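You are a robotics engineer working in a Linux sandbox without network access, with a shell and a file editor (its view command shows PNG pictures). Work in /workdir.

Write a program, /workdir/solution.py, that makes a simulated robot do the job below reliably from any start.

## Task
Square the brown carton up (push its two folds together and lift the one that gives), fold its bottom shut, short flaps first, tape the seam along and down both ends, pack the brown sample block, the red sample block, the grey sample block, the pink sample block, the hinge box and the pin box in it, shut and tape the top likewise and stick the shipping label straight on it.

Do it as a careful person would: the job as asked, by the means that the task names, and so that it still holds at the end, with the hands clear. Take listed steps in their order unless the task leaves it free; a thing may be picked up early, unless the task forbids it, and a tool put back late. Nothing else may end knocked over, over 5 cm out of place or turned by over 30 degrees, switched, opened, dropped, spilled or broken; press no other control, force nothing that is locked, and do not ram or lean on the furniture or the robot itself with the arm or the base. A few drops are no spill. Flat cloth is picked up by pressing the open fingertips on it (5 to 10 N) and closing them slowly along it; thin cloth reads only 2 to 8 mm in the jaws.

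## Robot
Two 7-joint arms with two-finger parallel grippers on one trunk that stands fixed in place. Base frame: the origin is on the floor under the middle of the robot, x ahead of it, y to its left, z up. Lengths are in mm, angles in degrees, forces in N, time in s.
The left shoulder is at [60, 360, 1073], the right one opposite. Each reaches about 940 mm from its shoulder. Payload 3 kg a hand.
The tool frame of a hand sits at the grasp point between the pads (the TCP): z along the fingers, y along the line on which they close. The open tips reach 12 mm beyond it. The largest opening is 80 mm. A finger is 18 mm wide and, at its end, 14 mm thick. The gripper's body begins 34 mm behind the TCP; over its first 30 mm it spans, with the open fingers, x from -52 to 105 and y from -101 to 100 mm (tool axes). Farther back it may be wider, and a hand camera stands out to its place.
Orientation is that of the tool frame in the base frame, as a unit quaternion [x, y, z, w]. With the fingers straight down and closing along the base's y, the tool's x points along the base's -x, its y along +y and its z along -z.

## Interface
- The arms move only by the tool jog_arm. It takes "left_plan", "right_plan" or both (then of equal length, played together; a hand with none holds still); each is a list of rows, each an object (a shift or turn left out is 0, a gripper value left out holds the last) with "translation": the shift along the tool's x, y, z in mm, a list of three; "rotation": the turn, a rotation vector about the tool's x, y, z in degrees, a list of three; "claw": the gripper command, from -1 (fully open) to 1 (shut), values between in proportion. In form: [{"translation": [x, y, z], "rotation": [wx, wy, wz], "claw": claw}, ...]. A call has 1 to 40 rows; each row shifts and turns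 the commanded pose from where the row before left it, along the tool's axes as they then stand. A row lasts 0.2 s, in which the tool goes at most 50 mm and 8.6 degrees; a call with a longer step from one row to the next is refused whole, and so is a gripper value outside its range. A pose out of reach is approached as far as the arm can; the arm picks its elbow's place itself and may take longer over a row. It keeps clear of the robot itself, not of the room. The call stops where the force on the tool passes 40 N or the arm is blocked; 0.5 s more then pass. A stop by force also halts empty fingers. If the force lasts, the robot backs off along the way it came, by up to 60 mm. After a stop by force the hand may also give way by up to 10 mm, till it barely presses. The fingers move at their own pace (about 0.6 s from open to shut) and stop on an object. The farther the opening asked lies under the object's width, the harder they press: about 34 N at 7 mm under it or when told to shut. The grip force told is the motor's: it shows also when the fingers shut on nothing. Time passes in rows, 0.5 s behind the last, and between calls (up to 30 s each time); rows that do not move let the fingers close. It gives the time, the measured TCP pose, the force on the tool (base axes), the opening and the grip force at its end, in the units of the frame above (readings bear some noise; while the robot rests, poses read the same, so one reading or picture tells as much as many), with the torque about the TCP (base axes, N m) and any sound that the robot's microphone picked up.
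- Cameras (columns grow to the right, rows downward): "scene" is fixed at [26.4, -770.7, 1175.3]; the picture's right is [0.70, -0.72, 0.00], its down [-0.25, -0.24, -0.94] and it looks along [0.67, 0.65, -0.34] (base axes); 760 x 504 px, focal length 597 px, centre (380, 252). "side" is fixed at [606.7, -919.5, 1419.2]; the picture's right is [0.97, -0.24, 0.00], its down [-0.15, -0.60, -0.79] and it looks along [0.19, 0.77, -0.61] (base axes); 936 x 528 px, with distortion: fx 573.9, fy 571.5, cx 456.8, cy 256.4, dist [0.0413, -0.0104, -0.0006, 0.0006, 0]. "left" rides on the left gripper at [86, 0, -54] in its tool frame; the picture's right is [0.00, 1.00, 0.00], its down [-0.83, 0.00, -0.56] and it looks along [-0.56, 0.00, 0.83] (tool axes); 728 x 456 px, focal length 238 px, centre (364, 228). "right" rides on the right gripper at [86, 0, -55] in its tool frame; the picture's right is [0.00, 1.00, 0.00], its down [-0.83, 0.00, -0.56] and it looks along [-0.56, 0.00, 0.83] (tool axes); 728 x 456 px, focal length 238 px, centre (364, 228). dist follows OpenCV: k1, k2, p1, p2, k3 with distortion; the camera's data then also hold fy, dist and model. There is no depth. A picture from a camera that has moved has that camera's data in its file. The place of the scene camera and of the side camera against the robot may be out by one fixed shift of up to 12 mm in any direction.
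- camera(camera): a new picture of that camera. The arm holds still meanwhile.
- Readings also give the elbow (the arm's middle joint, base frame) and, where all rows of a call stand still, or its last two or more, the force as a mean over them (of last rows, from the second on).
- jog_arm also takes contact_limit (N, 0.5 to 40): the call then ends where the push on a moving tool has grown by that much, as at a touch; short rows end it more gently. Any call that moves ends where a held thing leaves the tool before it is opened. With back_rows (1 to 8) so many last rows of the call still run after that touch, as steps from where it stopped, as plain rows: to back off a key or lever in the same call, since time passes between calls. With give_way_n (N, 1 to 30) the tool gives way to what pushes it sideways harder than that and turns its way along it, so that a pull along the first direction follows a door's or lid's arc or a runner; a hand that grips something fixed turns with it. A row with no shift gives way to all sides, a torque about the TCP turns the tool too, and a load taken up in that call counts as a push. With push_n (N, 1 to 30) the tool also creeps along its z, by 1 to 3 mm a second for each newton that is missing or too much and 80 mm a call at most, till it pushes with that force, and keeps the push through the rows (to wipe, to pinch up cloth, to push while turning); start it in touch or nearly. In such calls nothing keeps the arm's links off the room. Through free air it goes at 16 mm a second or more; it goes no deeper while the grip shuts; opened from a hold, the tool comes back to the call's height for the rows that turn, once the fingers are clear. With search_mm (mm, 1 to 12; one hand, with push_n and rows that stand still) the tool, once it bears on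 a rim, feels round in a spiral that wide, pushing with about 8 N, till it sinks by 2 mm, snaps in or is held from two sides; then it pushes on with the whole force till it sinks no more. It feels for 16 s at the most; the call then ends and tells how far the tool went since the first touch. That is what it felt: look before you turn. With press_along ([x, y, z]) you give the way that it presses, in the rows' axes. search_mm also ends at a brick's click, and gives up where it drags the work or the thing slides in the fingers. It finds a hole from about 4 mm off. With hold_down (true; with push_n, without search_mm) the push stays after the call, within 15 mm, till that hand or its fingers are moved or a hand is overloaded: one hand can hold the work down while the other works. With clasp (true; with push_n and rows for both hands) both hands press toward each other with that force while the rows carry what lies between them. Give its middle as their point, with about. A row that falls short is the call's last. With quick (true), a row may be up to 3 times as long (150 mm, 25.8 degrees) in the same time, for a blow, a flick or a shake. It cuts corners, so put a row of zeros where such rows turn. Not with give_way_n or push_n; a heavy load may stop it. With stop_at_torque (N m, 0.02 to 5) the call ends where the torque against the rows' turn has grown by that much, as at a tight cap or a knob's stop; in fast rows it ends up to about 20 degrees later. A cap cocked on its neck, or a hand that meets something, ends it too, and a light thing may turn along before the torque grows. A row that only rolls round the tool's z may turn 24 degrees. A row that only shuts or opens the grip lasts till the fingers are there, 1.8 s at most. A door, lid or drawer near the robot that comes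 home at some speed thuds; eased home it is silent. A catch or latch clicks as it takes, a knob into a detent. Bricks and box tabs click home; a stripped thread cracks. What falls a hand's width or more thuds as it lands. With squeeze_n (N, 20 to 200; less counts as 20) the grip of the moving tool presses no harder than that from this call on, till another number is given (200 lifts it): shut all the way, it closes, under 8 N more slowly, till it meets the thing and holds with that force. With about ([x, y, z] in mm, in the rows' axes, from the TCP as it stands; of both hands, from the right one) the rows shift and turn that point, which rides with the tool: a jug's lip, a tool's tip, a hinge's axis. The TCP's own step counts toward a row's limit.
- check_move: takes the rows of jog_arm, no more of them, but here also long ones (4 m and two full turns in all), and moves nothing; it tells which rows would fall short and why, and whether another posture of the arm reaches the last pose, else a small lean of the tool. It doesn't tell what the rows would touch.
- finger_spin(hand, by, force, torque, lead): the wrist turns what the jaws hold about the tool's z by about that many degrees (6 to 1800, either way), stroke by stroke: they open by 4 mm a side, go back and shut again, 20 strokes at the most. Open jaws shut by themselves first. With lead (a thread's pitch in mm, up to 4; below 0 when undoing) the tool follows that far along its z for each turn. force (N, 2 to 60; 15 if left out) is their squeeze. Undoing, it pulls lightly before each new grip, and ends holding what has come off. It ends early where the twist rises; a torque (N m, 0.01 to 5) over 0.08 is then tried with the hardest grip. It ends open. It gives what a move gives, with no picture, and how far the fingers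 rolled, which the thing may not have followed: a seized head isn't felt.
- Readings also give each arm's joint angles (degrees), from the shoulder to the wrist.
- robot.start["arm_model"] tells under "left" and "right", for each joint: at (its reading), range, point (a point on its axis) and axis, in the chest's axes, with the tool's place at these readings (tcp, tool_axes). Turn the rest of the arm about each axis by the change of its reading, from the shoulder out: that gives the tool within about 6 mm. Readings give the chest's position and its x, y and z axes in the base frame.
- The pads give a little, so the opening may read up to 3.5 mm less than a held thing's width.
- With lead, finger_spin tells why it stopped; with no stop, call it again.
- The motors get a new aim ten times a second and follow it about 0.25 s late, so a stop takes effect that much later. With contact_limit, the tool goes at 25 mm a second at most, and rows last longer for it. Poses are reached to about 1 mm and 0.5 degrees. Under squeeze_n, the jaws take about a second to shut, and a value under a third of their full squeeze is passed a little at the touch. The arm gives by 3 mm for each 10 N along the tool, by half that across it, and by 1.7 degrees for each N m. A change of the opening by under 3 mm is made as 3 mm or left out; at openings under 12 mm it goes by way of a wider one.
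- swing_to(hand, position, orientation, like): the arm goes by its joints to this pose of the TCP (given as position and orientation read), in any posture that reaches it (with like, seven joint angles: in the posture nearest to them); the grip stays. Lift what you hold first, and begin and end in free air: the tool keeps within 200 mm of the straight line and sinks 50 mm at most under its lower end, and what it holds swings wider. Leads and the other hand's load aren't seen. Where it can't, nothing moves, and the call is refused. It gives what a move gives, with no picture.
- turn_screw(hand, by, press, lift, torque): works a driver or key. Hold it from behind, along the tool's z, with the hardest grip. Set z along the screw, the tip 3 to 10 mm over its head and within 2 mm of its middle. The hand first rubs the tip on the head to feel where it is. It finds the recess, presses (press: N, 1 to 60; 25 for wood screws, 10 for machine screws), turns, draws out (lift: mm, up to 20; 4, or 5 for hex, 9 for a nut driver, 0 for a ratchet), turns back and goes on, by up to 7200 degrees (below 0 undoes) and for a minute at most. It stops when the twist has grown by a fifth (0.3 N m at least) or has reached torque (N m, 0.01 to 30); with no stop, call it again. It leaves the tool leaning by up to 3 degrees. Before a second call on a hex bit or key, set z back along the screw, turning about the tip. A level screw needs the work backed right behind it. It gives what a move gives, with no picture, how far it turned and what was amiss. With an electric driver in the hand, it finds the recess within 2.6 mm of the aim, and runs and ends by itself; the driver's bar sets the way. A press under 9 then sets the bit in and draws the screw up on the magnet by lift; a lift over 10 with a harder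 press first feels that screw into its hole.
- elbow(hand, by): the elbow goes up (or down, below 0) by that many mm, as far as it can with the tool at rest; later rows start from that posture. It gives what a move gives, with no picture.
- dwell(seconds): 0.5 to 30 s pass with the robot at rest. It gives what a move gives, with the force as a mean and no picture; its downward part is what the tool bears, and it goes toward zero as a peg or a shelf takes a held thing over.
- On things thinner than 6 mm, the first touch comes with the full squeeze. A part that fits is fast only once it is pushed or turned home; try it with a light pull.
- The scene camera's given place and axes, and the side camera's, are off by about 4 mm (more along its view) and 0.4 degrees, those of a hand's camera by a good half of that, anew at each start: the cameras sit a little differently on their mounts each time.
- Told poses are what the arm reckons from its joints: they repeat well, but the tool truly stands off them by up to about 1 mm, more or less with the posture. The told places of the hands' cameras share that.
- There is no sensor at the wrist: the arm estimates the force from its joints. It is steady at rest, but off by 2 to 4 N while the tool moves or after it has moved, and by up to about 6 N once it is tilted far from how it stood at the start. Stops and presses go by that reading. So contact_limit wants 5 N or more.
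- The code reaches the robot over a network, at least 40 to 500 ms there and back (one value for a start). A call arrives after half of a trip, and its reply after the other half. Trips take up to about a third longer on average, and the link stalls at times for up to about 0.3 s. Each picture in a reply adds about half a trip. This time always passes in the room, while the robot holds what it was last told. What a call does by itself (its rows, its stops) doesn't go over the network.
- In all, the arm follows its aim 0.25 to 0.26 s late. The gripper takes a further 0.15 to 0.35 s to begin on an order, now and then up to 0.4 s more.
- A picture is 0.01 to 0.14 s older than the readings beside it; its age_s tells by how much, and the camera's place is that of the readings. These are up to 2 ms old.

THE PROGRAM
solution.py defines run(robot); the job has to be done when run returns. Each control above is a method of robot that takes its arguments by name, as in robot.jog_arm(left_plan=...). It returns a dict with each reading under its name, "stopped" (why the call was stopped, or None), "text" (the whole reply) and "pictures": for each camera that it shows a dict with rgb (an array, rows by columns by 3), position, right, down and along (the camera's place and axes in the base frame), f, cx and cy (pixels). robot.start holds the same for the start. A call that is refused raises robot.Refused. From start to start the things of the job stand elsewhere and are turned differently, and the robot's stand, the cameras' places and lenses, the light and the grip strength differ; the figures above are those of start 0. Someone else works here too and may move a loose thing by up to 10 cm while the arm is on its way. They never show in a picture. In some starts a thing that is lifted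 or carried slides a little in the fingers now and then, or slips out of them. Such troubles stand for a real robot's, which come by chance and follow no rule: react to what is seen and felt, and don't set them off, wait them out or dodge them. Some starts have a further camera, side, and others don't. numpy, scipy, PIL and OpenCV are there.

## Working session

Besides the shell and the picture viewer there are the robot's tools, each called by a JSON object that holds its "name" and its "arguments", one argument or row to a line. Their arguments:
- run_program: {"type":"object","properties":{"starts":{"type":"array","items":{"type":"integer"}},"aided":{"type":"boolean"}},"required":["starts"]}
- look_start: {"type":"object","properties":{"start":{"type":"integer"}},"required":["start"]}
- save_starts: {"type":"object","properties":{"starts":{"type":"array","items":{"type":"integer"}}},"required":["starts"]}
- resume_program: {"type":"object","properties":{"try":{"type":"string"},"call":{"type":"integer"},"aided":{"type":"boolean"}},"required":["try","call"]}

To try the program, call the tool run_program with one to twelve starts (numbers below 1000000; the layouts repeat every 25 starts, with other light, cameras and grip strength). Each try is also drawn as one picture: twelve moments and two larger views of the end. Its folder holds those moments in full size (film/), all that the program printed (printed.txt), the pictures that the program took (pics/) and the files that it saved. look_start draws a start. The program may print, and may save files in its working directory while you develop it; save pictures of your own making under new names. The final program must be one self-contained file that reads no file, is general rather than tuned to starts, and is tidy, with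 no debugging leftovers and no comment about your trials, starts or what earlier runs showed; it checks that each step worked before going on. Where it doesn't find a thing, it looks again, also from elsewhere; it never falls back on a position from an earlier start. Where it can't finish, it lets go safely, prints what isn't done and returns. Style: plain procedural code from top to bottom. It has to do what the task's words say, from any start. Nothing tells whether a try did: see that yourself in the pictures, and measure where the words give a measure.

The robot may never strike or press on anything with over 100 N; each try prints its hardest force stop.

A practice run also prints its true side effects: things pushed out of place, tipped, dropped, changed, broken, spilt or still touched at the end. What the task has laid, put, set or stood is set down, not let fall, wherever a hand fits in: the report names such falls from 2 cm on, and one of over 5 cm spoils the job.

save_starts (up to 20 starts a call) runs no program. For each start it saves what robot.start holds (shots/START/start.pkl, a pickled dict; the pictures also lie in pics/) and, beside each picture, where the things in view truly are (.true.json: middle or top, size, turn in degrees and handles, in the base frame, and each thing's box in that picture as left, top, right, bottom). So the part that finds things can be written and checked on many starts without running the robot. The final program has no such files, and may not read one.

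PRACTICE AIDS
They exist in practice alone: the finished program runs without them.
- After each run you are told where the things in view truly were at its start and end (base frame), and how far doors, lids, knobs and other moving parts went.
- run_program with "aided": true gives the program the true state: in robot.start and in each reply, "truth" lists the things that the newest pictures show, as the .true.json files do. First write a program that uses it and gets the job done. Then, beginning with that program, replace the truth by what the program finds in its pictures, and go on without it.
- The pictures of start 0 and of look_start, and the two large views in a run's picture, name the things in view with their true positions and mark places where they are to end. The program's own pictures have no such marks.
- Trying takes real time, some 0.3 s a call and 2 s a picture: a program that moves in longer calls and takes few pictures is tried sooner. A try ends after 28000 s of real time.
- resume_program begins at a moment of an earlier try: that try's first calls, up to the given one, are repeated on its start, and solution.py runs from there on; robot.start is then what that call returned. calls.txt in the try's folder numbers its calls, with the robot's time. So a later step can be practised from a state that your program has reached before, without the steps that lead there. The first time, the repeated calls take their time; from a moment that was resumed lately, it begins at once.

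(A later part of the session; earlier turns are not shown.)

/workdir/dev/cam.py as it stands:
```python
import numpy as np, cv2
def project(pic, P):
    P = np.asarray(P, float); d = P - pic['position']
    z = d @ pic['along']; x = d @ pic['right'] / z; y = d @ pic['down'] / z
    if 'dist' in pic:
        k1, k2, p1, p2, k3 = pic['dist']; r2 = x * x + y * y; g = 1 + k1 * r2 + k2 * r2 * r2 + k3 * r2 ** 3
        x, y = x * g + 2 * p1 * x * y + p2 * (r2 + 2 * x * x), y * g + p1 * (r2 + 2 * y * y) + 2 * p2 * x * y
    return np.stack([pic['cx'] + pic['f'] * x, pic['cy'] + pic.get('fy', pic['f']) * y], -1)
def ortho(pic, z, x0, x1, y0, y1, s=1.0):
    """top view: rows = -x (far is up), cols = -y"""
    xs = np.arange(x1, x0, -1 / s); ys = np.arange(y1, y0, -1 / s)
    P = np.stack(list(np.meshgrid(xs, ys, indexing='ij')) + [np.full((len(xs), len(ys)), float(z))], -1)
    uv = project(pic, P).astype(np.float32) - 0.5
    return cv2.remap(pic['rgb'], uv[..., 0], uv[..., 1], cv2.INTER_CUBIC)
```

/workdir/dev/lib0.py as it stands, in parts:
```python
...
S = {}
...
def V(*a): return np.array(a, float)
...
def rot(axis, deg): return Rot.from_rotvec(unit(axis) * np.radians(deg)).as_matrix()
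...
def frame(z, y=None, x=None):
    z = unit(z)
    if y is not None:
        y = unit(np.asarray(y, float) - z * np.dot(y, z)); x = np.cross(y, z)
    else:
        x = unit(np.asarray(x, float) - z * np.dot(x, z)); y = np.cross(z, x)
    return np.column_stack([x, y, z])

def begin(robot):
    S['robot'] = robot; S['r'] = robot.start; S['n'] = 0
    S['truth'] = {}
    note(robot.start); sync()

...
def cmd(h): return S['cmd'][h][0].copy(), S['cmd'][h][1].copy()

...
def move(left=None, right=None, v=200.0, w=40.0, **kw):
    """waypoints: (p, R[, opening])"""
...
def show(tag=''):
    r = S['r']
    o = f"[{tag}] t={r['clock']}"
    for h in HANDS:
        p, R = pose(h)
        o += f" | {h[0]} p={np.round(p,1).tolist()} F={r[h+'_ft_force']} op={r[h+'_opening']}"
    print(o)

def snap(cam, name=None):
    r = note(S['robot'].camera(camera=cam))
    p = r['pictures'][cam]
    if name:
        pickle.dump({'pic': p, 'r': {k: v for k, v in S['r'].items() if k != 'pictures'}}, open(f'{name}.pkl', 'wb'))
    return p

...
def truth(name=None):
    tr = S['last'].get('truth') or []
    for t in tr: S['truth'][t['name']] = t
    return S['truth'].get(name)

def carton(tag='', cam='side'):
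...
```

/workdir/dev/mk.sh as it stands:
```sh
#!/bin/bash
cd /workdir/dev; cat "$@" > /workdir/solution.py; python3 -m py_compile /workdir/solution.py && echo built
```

{"name": "run_program", "arguments": {
  "starts": [2],
  "aided": true
}}

```text
start 2: the program ran to its end; ended at 36 s after 30 calls; force stops 0; side effects: none; picture: runs/011_start2/film.png
truly, at the start (base frame, mm): brown carton middle [735.0, -205.0, 742.0], turned -90.0 degrees; sample block middle [592.0, 147.0, 751.0], turned 164.0 degrees; brown carton inside top [690.0, -205.0, 828.0], turned -90.0 degrees; sample block middle [670.0, -5.0, 751.0], turned -103.0 degrees; sample block middle [708.0, 196.0, 751.0], turned 53.0 degrees; sample block middle [654.0, 75.0, 751.0], turned 2.0 degrees; hinge box middle [773.0, 30.0, 756.0], turned -86.0 degrees; pin box middle [847.0, 160.0, 756.0], turned 83.0 degrees; shipping label middle [865.0, 25.0, 815.0], turned -90.0 degrees; brown carton back bottom flap middle [641.0, -375.0, 752.0], turned to 0.0 degrees (shut 90.0, open 0.0); brown carton right bottom flap middle [645.0, -410.0, 745.0], turned to -0.0 degrees (shut 90.0, open 0.0); brown carton back wall middle [735.0, -375.0, 752.0], turned to 178.0 degrees (shut 90.0, open 0.0); brown carton front bottom flap middle [641.0, -205.0, 742.0], turned to 0.0 degrees (shut 90.0, open 0.0); brown carton left bottom flap middle [645.0, -170.0, 749.0], turned to 0.0 degrees (shut 90.0, open 0.0); brown carton right wall middle [735.0, -410.0, 745.0], turned to 2.0 degrees (shut 90.0, open 0.0); brown carton left wall middle [735.0, -170.0, 749.0], turned to 2.0 degrees (shut 90.0, open 0.0)
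truly, at the end (base frame, mm): brown carton middle [721.0, -204.0, 742.0], turned -87.0 degrees; sample block middle [592.0, 147.0, 751.0], turned 164.0 degrees; brown carton inside top [676.0, -207.0, 828.0], turned -87.0 degrees; sample block middle [670.0, -5.0, 751.0], turned -103.0 degrees; sample block middle [708.0, 196.0, 751.0], turned 53.0 degrees; sample block middle [654.0, 75.0, 751.0], turned 2.0 degrees; hinge box middle [773.0, 30.0, 756.0], turned -86.0 degrees; pin box middle [847.0, 160.0, 756.0], turned 83.0 degrees; shipping label middle [865.0, 25.0, 815.0], turned -90.0 degrees; brown carton back wall middle [729.0, -366.0, 798.0], turned to 162.1 degrees (shut 90.0, open 0.0); brown carton right wall middle [731.0, -406.0, 768.0], turned to 17.9 degrees (shut 90.0, open 0.0); brown carton left wall middle [719.0, -165.0, 772.0], turned to 17.9 degrees (shut 90.0, open 0.0); brown carton back bottom flap middle [635.0, -371.0, 797.0], turned to 0.6 degrees (shut 90.0, open 0.0); brown carton right bottom flap middle [641.0, -410.0, 768.0], turned to 0.2 degrees (shut 90.0, open 0.0); brown carton left bottom flap middle [629.0, -169.0, 771.0], turned to 0.7 degrees (shut 90.0, open 0.0); brown carton left top flap middle [809.0, -160.0, 771.0], turned to 0.3 degrees (shut 90.0, open 0.0)
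truly, parts that move: brown carton back bottom flap turns from 90 (shut) to 0 (open) degrees: 0 at the start, 0 to 0.6 on the way, 0.6 at the end; brown carton right bottom flap turns from 90 (shut) to 0 (open) degrees: -0 at the start, -0 to 0.2 on the way, 0.2 at the end; brown carton back wall turns from 90 (shut) to 0 (open) degrees: 178 at the start, 100.4 to 178 on the way, 162.1 at the end; brown carton front bottom flap turns from 90 (shut) to 0 (open) degrees: 0 at the start, 0 to 0 on the way, 0 at the end; brown carton left bottom flap turns from 90 (shut) to 0 (open) degrees: 0 at the start, 0 to 0.7 on the way, 0.7 at the end; brown carton right wall turns from 90 (shut) to 0 (open) degrees: 2 at the start, 2 to 79.6 on the way, 17.9 at the end; brown carton left wall turns from 90 (shut) to 0 (open) degrees: 2 at the start, 2 to 79.6 on the way, 17.9 at the end; brown carton left top flap turns from 90 (shut) to 0 (open) degrees: 0 at the start, 0 to 0.3 on the way, 0.3 at the end
[] t=17.3 | l p=[700.7, -75.5, 934.3] F=[-0.2, 1.4, 0.2] op=19.8 | r p=[700.5, -485.6, 929.7] F=[-0.1, -2.7, -1.8] op=20.4
<30> c=[720.0, -200.0, 891.0] yaw=-90.0 tilt=15 bw=144 lbf=0 ltf=0 lw=36 rbf=-0 rtf=-0 rw=36
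[45] t=18.5 | l p=[700.8, -83.3, 934.6] F=[-0.3, 3.5, -1.0] op=19.8 | r p=[700.7, -477.0, 929.7] F=[1.2, -3.0, -1.5] op=20.4
<45> c=[720.0, -205.0, 880.0] yaw=-90.0 tilt=21 bw=130 lbf=0 ltf=0 lw=50 rbf=-0 rtf=-0 rw=50
[60] t=19.7 | l p=[700.5, -95.5, 933.4] F=[-0.8, 1.1, 0.9] op=19.8 | r p=[700.2, -465.0, 929.4] F=[-0.4, -3.6, -0.4] op=20.4
<60> c=[719.0, -213.0, 868.0] yaw=-91.0 tilt=27 bbf=0 bw=115 lbf=0 ltf=0 lw=65 rbf=-0 rw=65
[75] t=20.9 | l p=[700.6, -109.6, 932.2] F=[-0.8, 1.5, 1.5] op=19.8 | r p=[700.6, -450.9, 929.8] F=[1.1, -1.9, -0.7] op=20.4
<75> c=[720.0, -221.0, 857.0] yaw=-90.0 tilt=33 bbf=0 bw=100 lbf=0 ltf=0 lw=80 rbf=-0 rw=80
[90] t=22.3 | l p=[700.4, -126.4, 931.1] F=[-2.0, -0.8, 1.0] op=19.8 | r p=[700.6, -434.1, 930.4] F=[1.2, -1.6, -0.4] op=20.1
<90> c=[721.0, -204.0, 742.0] yaw=-87.0 tilt=0 bbf=1 btf=0 bw=162 lbf=1 lw=18 rbf=0 rw=18
[75] t=27.7 | l p=[701.0, -106.3, 931.6] F=[-0.1, -0.2, 1.2] op=19.8 | r p=[700.2, -453.4, 930.6] F=[1.1, 0.1, 0.6] op=20.1
<75> c=[721.0, -204.0, 742.0] yaw=-87.0 tilt=0 bbf=1 bw=162 lbf=1 ltf=0 lw=18 rbf=0 rw=18
[60] t=29.0 | l p=[701.0, -92.4, 933.4] F=[-1.1, -0.3, 0.2] op=19.8 | r p=[700.6, -468.1, 930.4] F=[0.8, 0.7, -0.1] op=20.1
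<60> c=[721.0, -204.0, 742.0] yaw=-87.0 tilt=0 bbf=1 bw=162 lbf=1 ltf=0 lw=18 rbf=0 rw=18
[45] t=30.2 | l p=[700.1, -81.7, 934.5] F=[-1.2, -0.1, 1.8] op=19.8 | r p=[700.5, -479.8, 930.6] F=[1.3, 0.3, 1.6] op=20.1
<45> c=[721.0, -204.0, 742.0] yaw=-87.0 tilt=0 bbf=1 bw=162 lbf=1 ltf=0 lw=18 rbf=0 rw=18
[30] t=31.4 | l p=[700.0, -73.5, 934.6] F=[-0.4, -1.0, 0.8] op=19.8 | r p=[700.7, -487.7, 930.3] F=[-0.4, 0.5, -0.2] op=20.1
<30> c=[721.0, -204.0, 742.0] yaw=-87.0 tilt=0 bbf=1 bw=162 lbf=1 ltf=0 lw=18 rbf=0 rw=18
<rel2> c=[721.0, -204.0, 742.0] yaw=-87.0 tilt=0 bbf=1 bw=162 lbf=1 ltf=0 lw=18 rbf=0 rw=18
```

```bash
cd /workdir/dev; cat > e3.py <<'EOF'

def run(robot):
    begin(robot)
    R = frame(-Z, x=Y)
    x = 715
    move(left=[(V(x, -66, 900), R, 20), (V(x, -66, 757), R, 20)], right=[(V(x, -515, 900), R, 20), (V(x, -515, 757), R, 20)])
    move(left=(V(x, -76, 754), R), right=(V(x, -504, 757), R), v=30)
    def at(th, d):
        a = np.radians(th)
        sh = max(0, 45 - 50 / np.tan(a)) if th < 90 else 45 - 110 / np.tan(a)
        q = V(x, -504 + d + 170 * (1 - np.cos(a)) - 3 * np.sin(a), 757 + 170 * (np.sin(a) - 0.035))
        return dict(left=(V(x, -76 - d + sh, 754), R), right=(q, R))
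    def sh(th):
        k = at(th, 3); s = k['left'][0][1] + 79
        return dict(left=(V(x, -79, 754), R), right=(k['right'][0] - s * Y, R))
    for th, d in ((2, 15), (8, 15), (14, 10), (20, 7), (30, 5), (45, 3)):
        move(**at(th, d), v=20)
    for th in (55, 65, 75, 85, 95, 105):
        move(**sh(th), v=30); show(th); carton(th, 'right')
    snap('scene')
    robot.dwell(seconds=20)
    for th in (90, 75, 60, 45, 30):
        move(**sh(th), v=30); carton(th, 'right')
    move(right=(cmd('right')[0] - 30 * Y, R), v=20)
    robot.dwell(seconds=3); carton('rel2', 'scene')
EOF
./mk.sh lib0.py e3.py
```

```text
built
```

{"name": "run_program", "arguments": {
  "starts": [2],
  "aided": true
}}

```text
start 2: the program ran to its end; ended at 62 s after 35 calls; force stops 0; side effects: none; picture: runs/012_start2/film.png
truly, at the start (base frame, mm): brown carton middle [735.0, -205.0, 742.0], turned -90.0 degrees; sample block middle [592.0, 147.0, 751.0], turned 164.0 degrees; brown carton inside top [690.0, -205.0, 828.0], turned -90.0 degrees; sample block middle [670.0, -5.0, 751.0], turned -103.0 degrees; sample block middle [708.0, 196.0, 751.0], turned 53.0 degrees; sample block middle [654.0, 75.0, 751.0], turned 2.0 degrees; hinge box middle [773.0, 30.0, 756.0], turned -86.0 degrees; pin box middle [847.0, 160.0, 756.0], turned 83.0 degrees; shipping label middle [865.0, 25.0, 815.0], turned -90.0 degrees; brown carton back bottom flap middle [641.0, -375.0, 752.0], turned to 0.0 degrees (shut 90.0, open 0.0); brown carton right bottom flap middle [645.0, -410.0, 745.0], turned to -0.0 degrees (shut 90.0, open 0.0); brown carton back wall middle [735.0, -375.0, 752.0], turned to 178.0 degrees (shut 90.0, open 0.0); brown carton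 front bottom flap middle [641.0, -205.0, 742.0], turned to 0.0 degrees (shut 90.0, open 0.0); brown carton left bottom flap middle [645.0, -170.0, 749.0], turned to 0.0 degrees (shut 90.0, open 0.0); brown carton right wall middle [735.0, -410.0, 745.0], turned to 2.0 degrees (shut 90.0, open 0.0); brown carton left wall middle [735.0, -170.0, 749.0], turned to 2.0 degrees (shut 90.0, open 0.0)
truly, at the end (base frame, mm): brown carton middle [736.0, -211.0, 742.0], turned -90.0 degrees; sample block middle [592.0, 147.0, 751.0], turned 164.0 degrees; brown carton inside top [692.0, -211.0, 828.0], turned -90.0 degrees; sample block middle [670.0, -5.0, 751.0], turned -103.0 degrees; sample block middle [708.0, 196.0, 751.0], turned 53.0 degrees; sample block middle [654.0, 75.0, 751.0], turned 2.0 degrees; hinge box middle [773.0, 30.0, 756.0], turned -86.0 degrees; pin box middle [847.0, 160.0, 756.0], turned 83.0 degrees; shipping label middle [865.0, 25.0, 815.0], turned -90.0 degrees; brown carton left wall middle [737.0, -154.0, 801.0], turned to 41.1 degrees (shut 90.0, open 0.0); brown carton left bottom flap middle [647.0, -153.0, 801.0], turned to 0.0 degrees (shut 90.0, open 0.0); brown carton right wall middle [735.0, -396.0, 798.0], turned to 41.1 degrees (shut 90.0, open 0.0); red tape gun middle [729.0, -626.0, 769.0], turned 10.0 degrees; brown carton right bottom flap middle [646.0, -396.0, 798.0], turned to -0.0 degrees (shut 90.0, open 0.0); brown carton left top flap middle [827.0, -154.0, 801.0], turned to 0.0 degrees (shut 90.0, open 0.0); brown carton front bottom flap middle [643.0, -210.0, 742.0], turned to 0.2 degrees (shut 90.0, open 0.0)
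truly, parts that move: brown carton back bottom flap turns from 90 (shut) to 0 (open) degrees: 0 at the start, 0 to 0 on the way, 0 at the end; brown carton right bottom flap turns from 90 (shut) to 0 (open) degrees: -0 at the start, -0 to -0 on the way, -0 at the end; brown carton back wall turns from 90 (shut) to 0 (open) degrees: 178 at the start, 82 to 178 on the way, 138.9 at the end; brown carton front bottom flap turns from 90 (shut) to 0 (open) degrees: 0 at the start, 0 to 0.2 on the way, 0.2 at the end; brown carton left bottom flap turns from 90 (shut) to 0 (open) degrees: 0 at the start, 0 to 0 on the way, 0 at the end; brown carton right wall turns from 90 (shut) to 0 (open) degrees: 2 at the start, 2 to 98 on the way, 41.1 at the end; brown carton left wall turns from 90 (shut) to 0 (open) degrees: 2 at the start, 2 to 98 on the way, 41.1 at the end; brown carton left top flap turns from 90 (shut) to 0 (open) degrees: 0 at the start, 0 to 0 on the way, 0 at the end
[55] t=17.8 | l p=[717.1, -77.5, 754.8] F=[-1.4, 5.7, 3.2] op=19.8 | r p=[714.8, -444.4, 890.6] F=[1.1, -7.1, 1.3] op=20.4
<55> c=[737.0, -209.0, 744.0] yaw=-90.0 tilt=1 bw=128 lbf=0 ltf=0 lw=52 rbf=-0 rtf=-0 rw=52
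[65] t=19.4 | l p=[718.9, -76.6, 757.9] F=[-4.2, 12.2, 7.4] op=19.8 | r p=[714.9, -432.6, 905.6] F=[0.8, -9.3, -0.1] op=20.4
<65> c=[738.0, -213.0, 746.0] yaw=-91.0 tilt=2 bw=123 lbf=0 ltf=0 lw=57 rbf=-0 rtf=-0 rw=57
[75] t=21.0 | l p=[721.4, -75.9, 762.2] F=[-2.3, 13.4, 13.4] op=19.8 | r p=[714.5, -415.1, 916.2] F=[2.3, -9.4, 0.1] op=20.4
<75> c=[739.0, -223.0, 744.0] yaw=-91.0 tilt=1 bw=112 lbf=0 ltf=0 lw=68 rbf=-0 rtf=-0 rw=68
[85] t=22.6 | l p=[716.8, -78.5, 755.6] F=[0.0, 3.7, 3.3] op=19.8 | r p=[715.0, -391.2, 921.2] F=[1.2, -4.2, 1.7] op=20.4
<85> c=[736.0, -250.0, 742.0] yaw=-90.0 tilt=0 bw=93 lbf=0 ltf=0 lw=87 rbf=-0 rtf=-0 rw=87
[95] t=23.9 | l p=[716.6, -78.1, 753.9] F=[-1.4, 3.2, 1.2] op=19.8 | r p=[714.8, -376.7, 919.9] F=[0.6, -5.1, 0.9] op=20.1
<95> c=[736.0, -263.0, 742.0] yaw=-90.0 tilt=0 bw=83 lbf=0 ltf=0 lw=97 rbf=-0 rtf=-0 rw=97
[105] t=25.1 | l p=[718.3, -75.4, 753.3] F=[1.8, 6.4, -0.4] op=19.8 | r p=[714.5, -372.3, 916.2] F=[0.0, -14.5, 3.6] op=20.1
<105> c=[738.0, -262.0, 742.0] yaw=-91.0 tilt=0 bw=82 lbf=0 ltf=0 lw=98 rbf=-0 rtf=-0 rw=98
<90> c=[736.0, -264.0, 742.0] yaw=-90.0 tilt=0 bw=84 lbf=0 ltf=0 lw=96 rbf=-0 rtf=-0 rw=96
<75> c=[735.0, -244.0, 742.0] yaw=-90.0 tilt=0 bw=101 lbf=0 ltf=0 lw=79 rbf=-0 rtf=-0 rw=79
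<60> c=[736.0, -234.0, 742.0] yaw=-90.0 tilt=0 bw=114 lbf=0 ltf=0 lw=66 rbf=-0 rtf=-0 rw=66
<45> c=[736.0, -216.0, 742.0] yaw=-90.0 tilt=0 bw=128 lbf=0 ltf=0 lw=52 rbf=-0 rtf=-0 rw=52
<30> c=[736.0, -211.0, 742.0] yaw=-90.0 tilt=0 bw=139 lbf=0 ltf=0 lw=41 rbf=-0 rtf=-0 rw=41
<rel2> c=[736.0, -211.0, 742.0] yaw=-90.0 tilt=0 fbf=0 lbf=0 ltf=0 lw=41 rbf=-0 rw=41
```

```bash
cd /workdir/dev; python3 - <<'EOF'
s=open('e3.py').read()
s=s[:s.index("    for th in (55, 65")]+'''    def up():
        for th in (30, 45, 55, 65, 75, 85, 95):
            if th > S.get('set', 0) - 15: move(**sh(th), v=50)
        carton('up', 'right')
    def down(tag):
        for th in (85, 70, 55, 40, 25):
            move(**sh(th), v=50)
            c = carton('', 'right') if False else None
        S['set'] = carton(tag, 'right')['right wall']['now']
    up(); down('quick1')
    up(); down('quick2')
    up(); down('quick3')
    up(); robot.dwell(seconds=30); down('30')
    up(); [robot.dwell(seconds=30) for _ in range(3)]; down('90')
    robot.dwell(seconds=30); carton('rest', 'right')
'''
open('e3.py','w').write(s)
EOF
./mk.sh lib0.py e3.py
```

```text
built
```

{"name": "run_program", "arguments": {
  "starts": [2],
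  "aided": true
}}

```text
start 2: the program ran to its end; ended at 249 s after 84 calls; force stops 0; side effects: sp carton right is still touched; sp carton left is still touched; picture: runs/013_start2/film.png
truly, at the start (base frame, mm): brown carton middle [735.0, -205.0, 742.0], turned -90.0 degrees; sample block middle [592.0, 147.0, 751.0], turned 164.0 degrees; brown carton inside top [690.0, -205.0, 828.0], turned -90.0 degrees; sample block middle [670.0, -5.0, 751.0], turned -103.0 degrees; sample block middle [708.0, 196.0, 751.0], turned 53.0 degrees; sample block middle [654.0, 75.0, 751.0], turned 2.0 degrees; hinge box middle [773.0, 30.0, 756.0], turned -86.0 degrees; pin box middle [847.0, 160.0, 756.0], turned 83.0 degrees; shipping label middle [865.0, 25.0, 815.0], turned -90.0 degrees; brown carton back bottom flap middle [641.0, -375.0, 752.0], turned to 0.0 degrees (shut 90.0, open 0.0); brown carton right bottom flap middle [645.0, -410.0, 745.0], turned to -0.0 degrees (shut 90.0, open 0.0); brown carton back wall middle [735.0, -375.0, 752.0], turned to 178.0 degrees (shut 90.0, open 0.0); brown carton front bottom flap middle [641.0, -205.0, 742.0], turned to 0.0 degrees (shut 90.0, open 0.0); brown carton left bottom flap middle [645.0, -170.0, 749.0], turned to 0.0 degrees (shut 90.0, open 0.0); brown carton right wall middle [735.0, -410.0, 745.0], turned to 2.0 degrees (shut 90.0, open 0.0); brown carton left wall middle [735.0, -170.0, 749.0], turned to 2.0 degrees (shut 90.0, open 0.0)
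truly, at the end (base frame, mm): brown carton middle [743.0, -208.0, 742.0], turned -90.0 degrees; sample block middle [592.0, 147.0, 751.0], turned 164.0 degrees; brown carton inside top [698.0, -208.0, 828.0], turned -90.0 degrees; sample block middle [670.0, -5.0, 751.0], turned -103.0 degrees; sample block middle [708.0, 196.0, 751.0], turned 53.0 degrees; sample block middle [654.0, 75.0, 751.0], turned 2.0 degrees; hinge box middle [773.0, 30.0, 756.0], turned -86.0 degrees; pin box middle [847.0, 160.0, 756.0], turned 83.0 degrees; shipping label middle [865.0, 25.0, 815.0], turned -90.0 degrees; brown carton left wall middle [743.0, -161.0, 788.0], turned to 30.3 degrees (shut 90.0, open 0.0); brown carton right wall middle [741.0, -403.0, 785.0], turned to 30.3 degrees (shut 90.0, open 0.0); brown carton left bottom flap middle [653.0, -160.0, 788.0], turned to 0.0 degrees (shut 90.0, open 0.0); brown carton right bottom flap middle [651.0, -402.0, 785.0], turned to -0.0 degrees (shut 90.0, open 0.0); brown carton back wall middle [742.0, -355.0, 831.0], turned to 149.7 degrees (shut 90.0, open 0.0); brown carton front bottom flap middle [649.0, -208.0, 742.0], turned to 0.2 degrees (shut 90.0, open 0.0); brown carton left top flap middle [833.0, -161.0, 788.0], turned to 0.0 degrees (shut 90.0, open 0.0)
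truly, parts that move: brown carton back bottom flap turns from 90 (shut) to 0 (open) degrees: 0 at the start, 0 to 0.1 on the way, 0.1 at the end; brown carton right bottom flap turns from 90 (shut) to 0 (open) degrees: -0 at the start, -0 to -0 on the way, -0 at the end; brown carton back wall turns from 90 (shut) to 0 (open) degrees: 178 at the start, 83.6 to 178 on the way, 149.7 at the end; brown carton front bottom flap turns from 90 (shut) to 0 (open) degrees: 0 at the start, 0 to 0.2 on the way, 0.2 at the end; brown carton left bottom flap turns from 90 (shut) to 0 (open) degrees: 0 at the start, 0 to 0 on the way, 0 at the end; brown carton right wall turns from 90 (shut) to 0 (open) degrees: 2 at the start, 2 to 96.4 on the way, 30.3 at the end; brown carton left wall turns from 90 (shut) to 0 (open) degrees: 2 at the start, 2 to 96.4 on the way, 30.3 at the end; brown carton left top flap turns from 90 (shut) to 0 (open) degrees: 0 at the start, 0 to 0 on the way, 0 at the end
<up> c=[737.0, -263.0, 747.0] yaw=-90.0 tilt=3 bw=86 lbf=0 ltf=0 lw=94 rbf=-0 rtf=-0 rw=94
<quick1> c=[736.0, -209.0, 742.0] yaw=-90.0 tilt=0 bw=149 lbf=0 ltf=0 lw=31 rbf=-0 rtf=-0 rw=31
<up> c=[737.0, -264.0, 742.0] yaw=-90.0 tilt=0 bw=84 lbf=0 ltf=0 lw=96 rbf=-0 rtf=-0 rw=96
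<quick2> c=[737.0, -209.0, 742.0] yaw=-90.0 tilt=0 bw=150 lbf=0 ltf=0 lw=30 rbf=-0 rtf=-0 rw=30
<up> c=[739.0, -263.0, 742.0] yaw=-90.0 tilt=0 bw=84 lbf=0 ltf=0 lw=96 rbf=-0 rtf=-0 rw=96
<quick3> c=[739.0, -209.0, 742.0] yaw=-90.0 tilt=0 bw=149 lbf=0 ltf=0 lw=31 rbf=-0 rtf=-0 rw=31
<up> c=[740.0, -263.0, 742.0] yaw=-90.0 tilt=0 bw=84 lbf=0 ltf=0 lw=96 rbf=-0 rtf=-0 rw=96
<30> c=[740.0, -209.0, 742.0] yaw=-90.0 tilt=0 bw=149 lbf=0 ltf=0 lw=31 rbf=-0 rtf=-0 rw=31
<up> c=[741.0, -263.0, 742.0] yaw=-90.0 tilt=0 bw=84 lbf=0 ltf=0 lw=96 rbf=-0 rtf=-0 rw=96
<90> c=[743.0, -209.0, 742.0] yaw=-90.0 tilt=0 bw=150 fbf=0 lbf=0 lw=30 rbf=-0 rtf=-0 rw=30
<rest> c=[743.0, -208.0, 742.0] yaw=-90.0 tilt=0 bw=150 fbf=0 lbf=0 lw=30 rbf=-0 rtf=-0 rw=30
```

```bash
cd /workdir/dev; cat > e3.py <<'EOF'

def run(robot):
    begin(robot)
    R = frame(-Z, x=Y)
    x = 715
    move(left=[(V(x, -66, 900), R, 20), (V(x, -66, 757), R, 20)], right=[(V(x, -515, 900), R, 20), (V(x, -515, 757), R, 20)])
    move(left=(V(x, -76, 754), R), right=(V(x, -504, 757), R), v=30)
    def at(th, d=2.5, back=0):
        a = np.radians(th)
        tilt = np.clip((th - 25) * 0.8, 0, 20); shift = np.clip((th - 15) * 2.0, 0, 80)
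        RL = rot(X, -tilt) @ R
        prof = [RL @ V(*q) + V(0, 0, 11) for q in ((-52, 0, -34), (-52, 0, -94))]
        need = max([9] + [-q[1] + 3.5 / np.sin(a) - q[2] / np.tan(a) for q in prof if a > 0.3])
        q = V(x, -504 + d + 170 * (1 - np.cos(a)) - 3 * np.sin(a) - shift - back, 757 + 170 * (np.sin(a) - 0.035))
        return dict(left=(V(x, -85 + need - d - shift, 754.5), RL), right=(q, R))
    def path(ths, v=50):
        k = [at(t) for t in ths]
        move(left=[a['left'] for a in k], right=[a['right'] for a in k], v=v)
    for th, d in ((2, 15), (8, 15), (14, 10), (20, 7), (30, 5), (45, 3)):
        move(**at(th, d), v=20)
    for top in (85, 95, 102, 108, 114):
        path(np.arange(45, top + 0.1, (top - 45) / 8))
        show(top); c = carton('up', 'right')
        for th in np.arange(top - 15, 10, -10):
            path([th]); 
            if th > 70: continue
            snap('right'); now = truth('brown carton right wall')['now']
            if now > th + 10: break
        move(right=(cmd('right')[0] - 15 * Y, R), v=30)
        carton('set', 'right')
        path(np.arange(th, 46, 5))
EOF
./mk.sh lib0.py e3.py
```

```text
built
```

{"name": "run_program", "arguments": {
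  "starts": [2],
  "aided": true
}}

```text
start 2: the program ran to its end; ended at 108 s after 92 calls; force stops 0; side effects: sp carton right is still touched; picture: runs/014_start2/film.png
truly, at the start (base frame, mm): brown carton middle [735.0, -205.0, 742.0], turned -90.0 degrees; sample block middle [592.0, 147.0, 751.0], turned 164.0 degrees; brown carton inside top [690.0, -205.0, 828.0], turned -90.0 degrees; sample block middle [670.0, -5.0, 751.0], turned -103.0 degrees; sample block middle [708.0, 196.0, 751.0], turned 53.0 degrees; sample block middle [654.0, 75.0, 751.0], turned 2.0 degrees; hinge box middle [773.0, 30.0, 756.0], turned -86.0 degrees; pin box middle [847.0, 160.0, 756.0], turned 83.0 degrees; shipping label middle [865.0, 25.0, 815.0], turned -90.0 degrees; brown carton back bottom flap middle [641.0, -375.0, 752.0], turned to 0.0 degrees (shut 90.0, open 0.0); brown carton right bottom flap middle [645.0, -410.0, 745.0], turned to -0.0 degrees (shut 90.0, open 0.0); brown carton back wall middle [735.0, -375.0, 752.0], turned to 178.0 degrees (shut 90.0, open 0.0); brown carton front bottom flap middle [641.0, -205.0, 742.0], turned to 0.0 degrees (shut 90.0, open 0.0); brown carton left bottom flap middle [645.0, -170.0, 749.0], turned to 0.0 degrees (shut 90.0, open 0.0); brown carton right wall middle [735.0, -410.0, 745.0], turned to 2.0 degrees (shut 90.0, open 0.0); brown carton left wall middle [735.0, -170.0, 749.0], turned to 2.0 degrees (shut 90.0, open 0.0)
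truly, at the end (base frame, mm): brown carton middle [744.0, -274.0, 742.0], turned -90.0 degrees; sample block middle [592.0, 147.0, 751.0], turned 164.0 degrees; brown carton inside top [699.0, -274.0, 828.0], turned -90.0 degrees; sample block middle [670.0, -5.0, 751.0], turned -103.0 degrees; sample block middle [708.0, 196.0, 751.0], turned 53.0 degrees; sample block middle [654.0, 75.0, 751.0], turned 2.0 degrees; hinge box middle [773.0, 30.0, 756.0], turned -86.0 degrees; pin box middle [847.0, 160.0, 756.0], turned 83.0 degrees; shipping label middle [865.0, 25.0, 815.0], turned -90.0 degrees; brown carton left wall middle [744.0, -206.0, 810.0], turned to 50.5 degrees (shut 90.0, open 0.0); brown carton right bottom flap middle [655.0, -449.0, 808.0], turned to 1.1 degrees (shut 90.0, open 0.0); brown carton left bottom flap middle [654.0, -206.0, 810.0], turned to 0.0 degrees (shut 90.0, open 0.0); brown carton back wall middle [744.0, -382.0, 877.0], turned to 129.5 degrees (shut 90.0, open 0.0); brown carton back bottom flap middle [650.0, -382.0, 877.0], turned to 0.0 degrees (shut 90.0, open 0.0); brown carton left top flap middle [834.0, -206.0, 810.0], turned to 0.0 degrees (shut 90.0, open 0.0); red tape gun middle [729.0, -626.0, 769.0], turned 10.0 degrees
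truly, parts that move: brown carton back bottom flap turns from 90 (shut) to 0 (open) degrees: 0 at the start, 0 to 0 on the way, 0 at the end; brown carton right bottom flap turns from 90 (shut) to 0 (open) degrees: -0 at the start, -0 to 1.4 on the way, 1.1 at the end; brown carton back wall turns from 90 (shut) to 0 (open) degrees: 178 at the start, 61.8 to 178 on the way, 129.5 at the end; brown carton front bottom flap turns from 90 (shut) to 0 (open) degrees: 0 at the start, 0 to 0.2 on the way, 0.2 at the end; brown carton left bottom flap turns from 90 (shut) to 0 (open) degrees: 0 at the start, 0 to 0 on the way, 0 at the end; brown carton right wall turns from 90 (shut) to 0 (open) degrees: 2 at the start, 2 to 118.2 on the way, 50.5 at the end; brown carton left wall turns from 90 (shut) to 0 (open) degrees: 2 at the start, 2 to 118.2 on the way, 50.5 at the end; brown carton left top flap turns from 90 (shut) to 0 (open) degrees: 0 at the start, 0 to 0 on the way, 0 at the end
[85] t=20.1 | l p=[716.6, -131.0, 756.1] F=[-2.4, 3.3, 4.6] op=19.8 | r p=[715.2, -430.2, 920.5] F=[1.0, -4.0, -0.5] op=20.4
<up> c=[736.0, -279.0, 743.0] yaw=-90.0 tilt=1 bw=97 lbf=0 ltf=0 lw=83 rbf=-0 rtf=-0 rw=83
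<set> c=[736.0, -218.0, 742.0] yaw=-90.0 tilt=0 bw=158 lbf=0 ltf=0 lw=22 rbf=-0 rw=22
[95] t=37.5 | l p=[715.5, -120.8, 754.6] F=[-1.0, 1.0, 1.4] op=19.8 | r p=[714.8, -399.7, 919.6] F=[-1.0, -3.4, 0.5] op=20.1
<up> c=[736.0, -285.0, 762.0] yaw=-90.0 tilt=10 bw=92 lbf=0 ltf=0 lw=88 rbf=-0 rtf=-0 rw=88
<set> c=[738.0, -218.0, 742.0] yaw=-90.0 tilt=0 bw=156 lbf=0 ltf=0 lw=24 rbf=-0 rw=24
[102] t=57.7 | l p=[715.5, -112.9, 754.6] F=[-1.6, 5.4, 2.4] op=19.8 | r p=[715.1, -384.6, 918.9] F=[0.3, -10.0, 4.5] op=20.1
<up> c=[737.0, -280.0, 780.0] yaw=-90.0 tilt=18 bw=93 lbf=0 ltf=0 lw=87 rbf=-0 rtf=-0 rw=87
<set> c=[741.0, -213.0, 742.0] yaw=-90.0 tilt=0 bw=158 fbf=0 lbf=0 lw=22 rbf=1 rw=22
[108] t=78.7 | l p=[715.4, -106.4, 754.7] F=[-1.7, 3.2, 2.0] op=19.8 | r p=[715.4, -362.5, 912.1] F=[0.0, -2.6, 1.0] op=20.1
<up> c=[743.0, -288.0, 744.0] yaw=-90.0 tilt=1 bw=68 lbf=0 ltf=0 lw=112 rbf=1 rtf=0 rw=112
<set> c=[743.0, -280.0, 742.0] yaw=-90.0 tilt=0 bbf=0 bw=133 lbf=0 lw=47 rbf=1 rw=47
[114] t=94.7 | l p=[715.5, -93.9, 754.5] F=[-0.7, 1.3, 0.3] op=19.8 | r p=[714.9, -345.2, 905.3] F=[-0.1, -3.8, 1.3] op=20.1
<up> c=[743.0, -284.0, 746.0] yaw=-90.0 tilt=2 bw=62 lbf=0 ltf=0 lw=118 rbf=1 rtf=0 rw=118
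<set> c=[744.0, -287.0, 742.0] yaw=-90.0 tilt=0 bw=130 lbf=0 lw=50 rbf=1 rtf=0 rw=50
```

```bash
cd /workdir/dev
cat > kin.py <<'EOF'
import numpy as np
from scipy.spatial.transform import Rotation as Rot
DH = [(0, 333, 0), (0, 0, -90), (0, 316, 90), (82.5, 0, 90), (-82.5, 384, -90), (0, 0, 90), (88, 0, 90)]
LO = np.radians([-164, -99, -164, -174, -164, 1, -164]); HI = np.radians([164, 99, 164, -6, 164, 213, 164])
def q_of(h, a):
    a = np.array(a, float); s = 1 if h == 'right' else -1
    return np.radians([s * a[0], a[1], s * a[2], -a[3], s * a[4], 180 - a[5], 45 + s * a[6]])
def a_of(h, q):
    d = np.degrees(q); s = 1 if h == 'right' else -1
    return np.array([s * d[0], d[1], s * d[2], -d[3], s * d[4], 180 - d[5], s * (d[6] - 45)])
def fk(h, q):
    T = np.eye(4); T[:3, 3] = [60, 360 if h == 'left' else -360, 740]; Ts = []
    for (a, d, al), t in zip(DH, q):
        ca, sa = np.cos(np.radians(al)), np.sin(np.radians(al)); c, s = np.cos(t), np.sin(t)
        T = T @ np.array([[c, -s, 0, a], [s * ca, c * ca, -sa, -sa * d], [s * sa, c * sa, ca, ca * d], [0, 0, 0, 1]]); Ts.append(T)
    E = np.eye(4); E[:3, :3] = Rot.from_euler('z', 135, degrees=True).as_matrix(); E[2, 3] = 207
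    Ts.append(T @ E)
    return Ts
def jac(Ts):
    p = Ts[-1][:3, 3]
    return np.array([np.r_[np.cross(T[:3, 2], p - T[:3, 3]) / 1000, T[:3, 2] * .3] for T in Ts[:7]]).T
if __name__ == '__main__':
    for h, a in (('left', [8.94, 13.04, 4.87, 103.16, -1.23, 63.83, 14.23]), ('right', [10.27, -13.92, 8.89, 145.63, 2.8, 48.05, 16.85]), ('right', [22.4, 10.0, -2.1, 138.4, -156.8, 60.4, 78.0]), ('left', [22.2, 59.5, 6.0, 46.5, -5.4, 74.2, 26.7])):
        print(np.round(fk(h, q_of(h, a))[-1][:3], 2))
EOF
python3 kin.py; python3 -c "
import pickle
for i in (0,1,7): s=pickle.load(open(f'/workdir/shots/{i}/start.pkl','rb')); print(s['arm_model']['left']['range'][6], s['arm_model']['left']['point'][0])"; awk 'NR%25==2' ../runs/014_start2/trace.txt | cut -c1-260
```

```text
[[-1.00000e+00 -0.00000e+00  0.00000e+00  6.63630e+02]
 [-0.00000e+00  1.00000e+00  0.00000e+00  2.16010e+02]
 [-0.00000e+00  0.00000e+00 -1.00000e+00  1.06014e+03]]
[[  -1.     -0.      0.    470.32]
 [  -0.      1.     -0.   -217.53]
 [  -0.     -0.     -1.    997.77]]
[[ 1.0000e-02  0.0000e+00  1.0000e+00  6.4911e+02]
 [-1.0000e+00 -1.0000e-02  1.0000e-02 -1.9956e+02]
 [ 1.0000e-02 -1.0000e+00  0.0000e+00  9.9995e+02]]
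[[ -1.     0.     0.   779.53]
 [  0.     1.     0.    24.62]
 [ -0.     0.    -1.   930.2 ]]
[-209.0, 119.0] [60.0, 360.0, 0.0]
[-209.0, 119.0] [60.0, 360.0, 0.0]
[-209.0, 119.0] [60.0, 360.0, 0.0]
4.0 [714.7, -66.2, 757.0] F[0.5, -1.1, -0.1] T[0.04, 0.02, 0.05] o19.8 q[24, 72, 16, 52, -18, 58, -50] | [714.6, -514.8, 756.4] F[-0.8, 0.2, -0.6] T[0.05, -0.11, -0.12] o20.1 q[-2, 49, -13, 95, 15, 38, 68] 
49.1 [714.7, -88.6, 754.9] F[-0.9, 0.1, 0.7] T[0.0, -0.19, -0.01] o19.8 q[32, 77, 6, 41, -6, 62, -54] | [714.5, -516.9, 807.6] F[0.1, -0.7, 0.2] T[0.1, 0.17, -0.1] o20.1 q[0, 43, -14, 97, 15, 42, 68] 
99.0 [714.3, -137.9, 754.8] F[-0.6, 0.2, 1.4] T[-0.1, 0.02, -0.01] o19.8 q[27, 77, 17, 46, 1, 48, -62] | [714.9, -446.9, 916.7] F[-0.5, -1.4, 0.3] T[0.22, 0.02, -0.09] o20.4 q[7, 30, -17, 101, 11, 50, 76] 
```

```bash
cd /workdir; python3 -c "
import pickle,cv2,numpy as np,json,glob,sys
sys.path.insert(0,'dev')
from cam import *
o=[]
for i in range(25):
    s=pickle.load(open(f'shots/{i}/start.pkl','rb'))
    im=ortho(s['pictures']['side'],745,420,1100,-850,400,0.3).copy()
    for x in (500,900): cv2.line(im,(0,int((1100-x)*.3)),(400,int((1100-x)*.3)),(0,255,255),1)
    for y in (-500,0): cv2.line(im,(int((400-y)*.3),0),(int((400-y)*.3),300),(0,255,255),1)
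    cv2.putText(im,str(i),(2,14),0,.5,(255,255,0),2)
    o.append(im)
cv2.imwrite('tmp/a.png',np.vstack([np.hstack(o[i:i+5]) for i in range(0,25,5)])[:,:,::-1])
"
```

```text
(no output)
```

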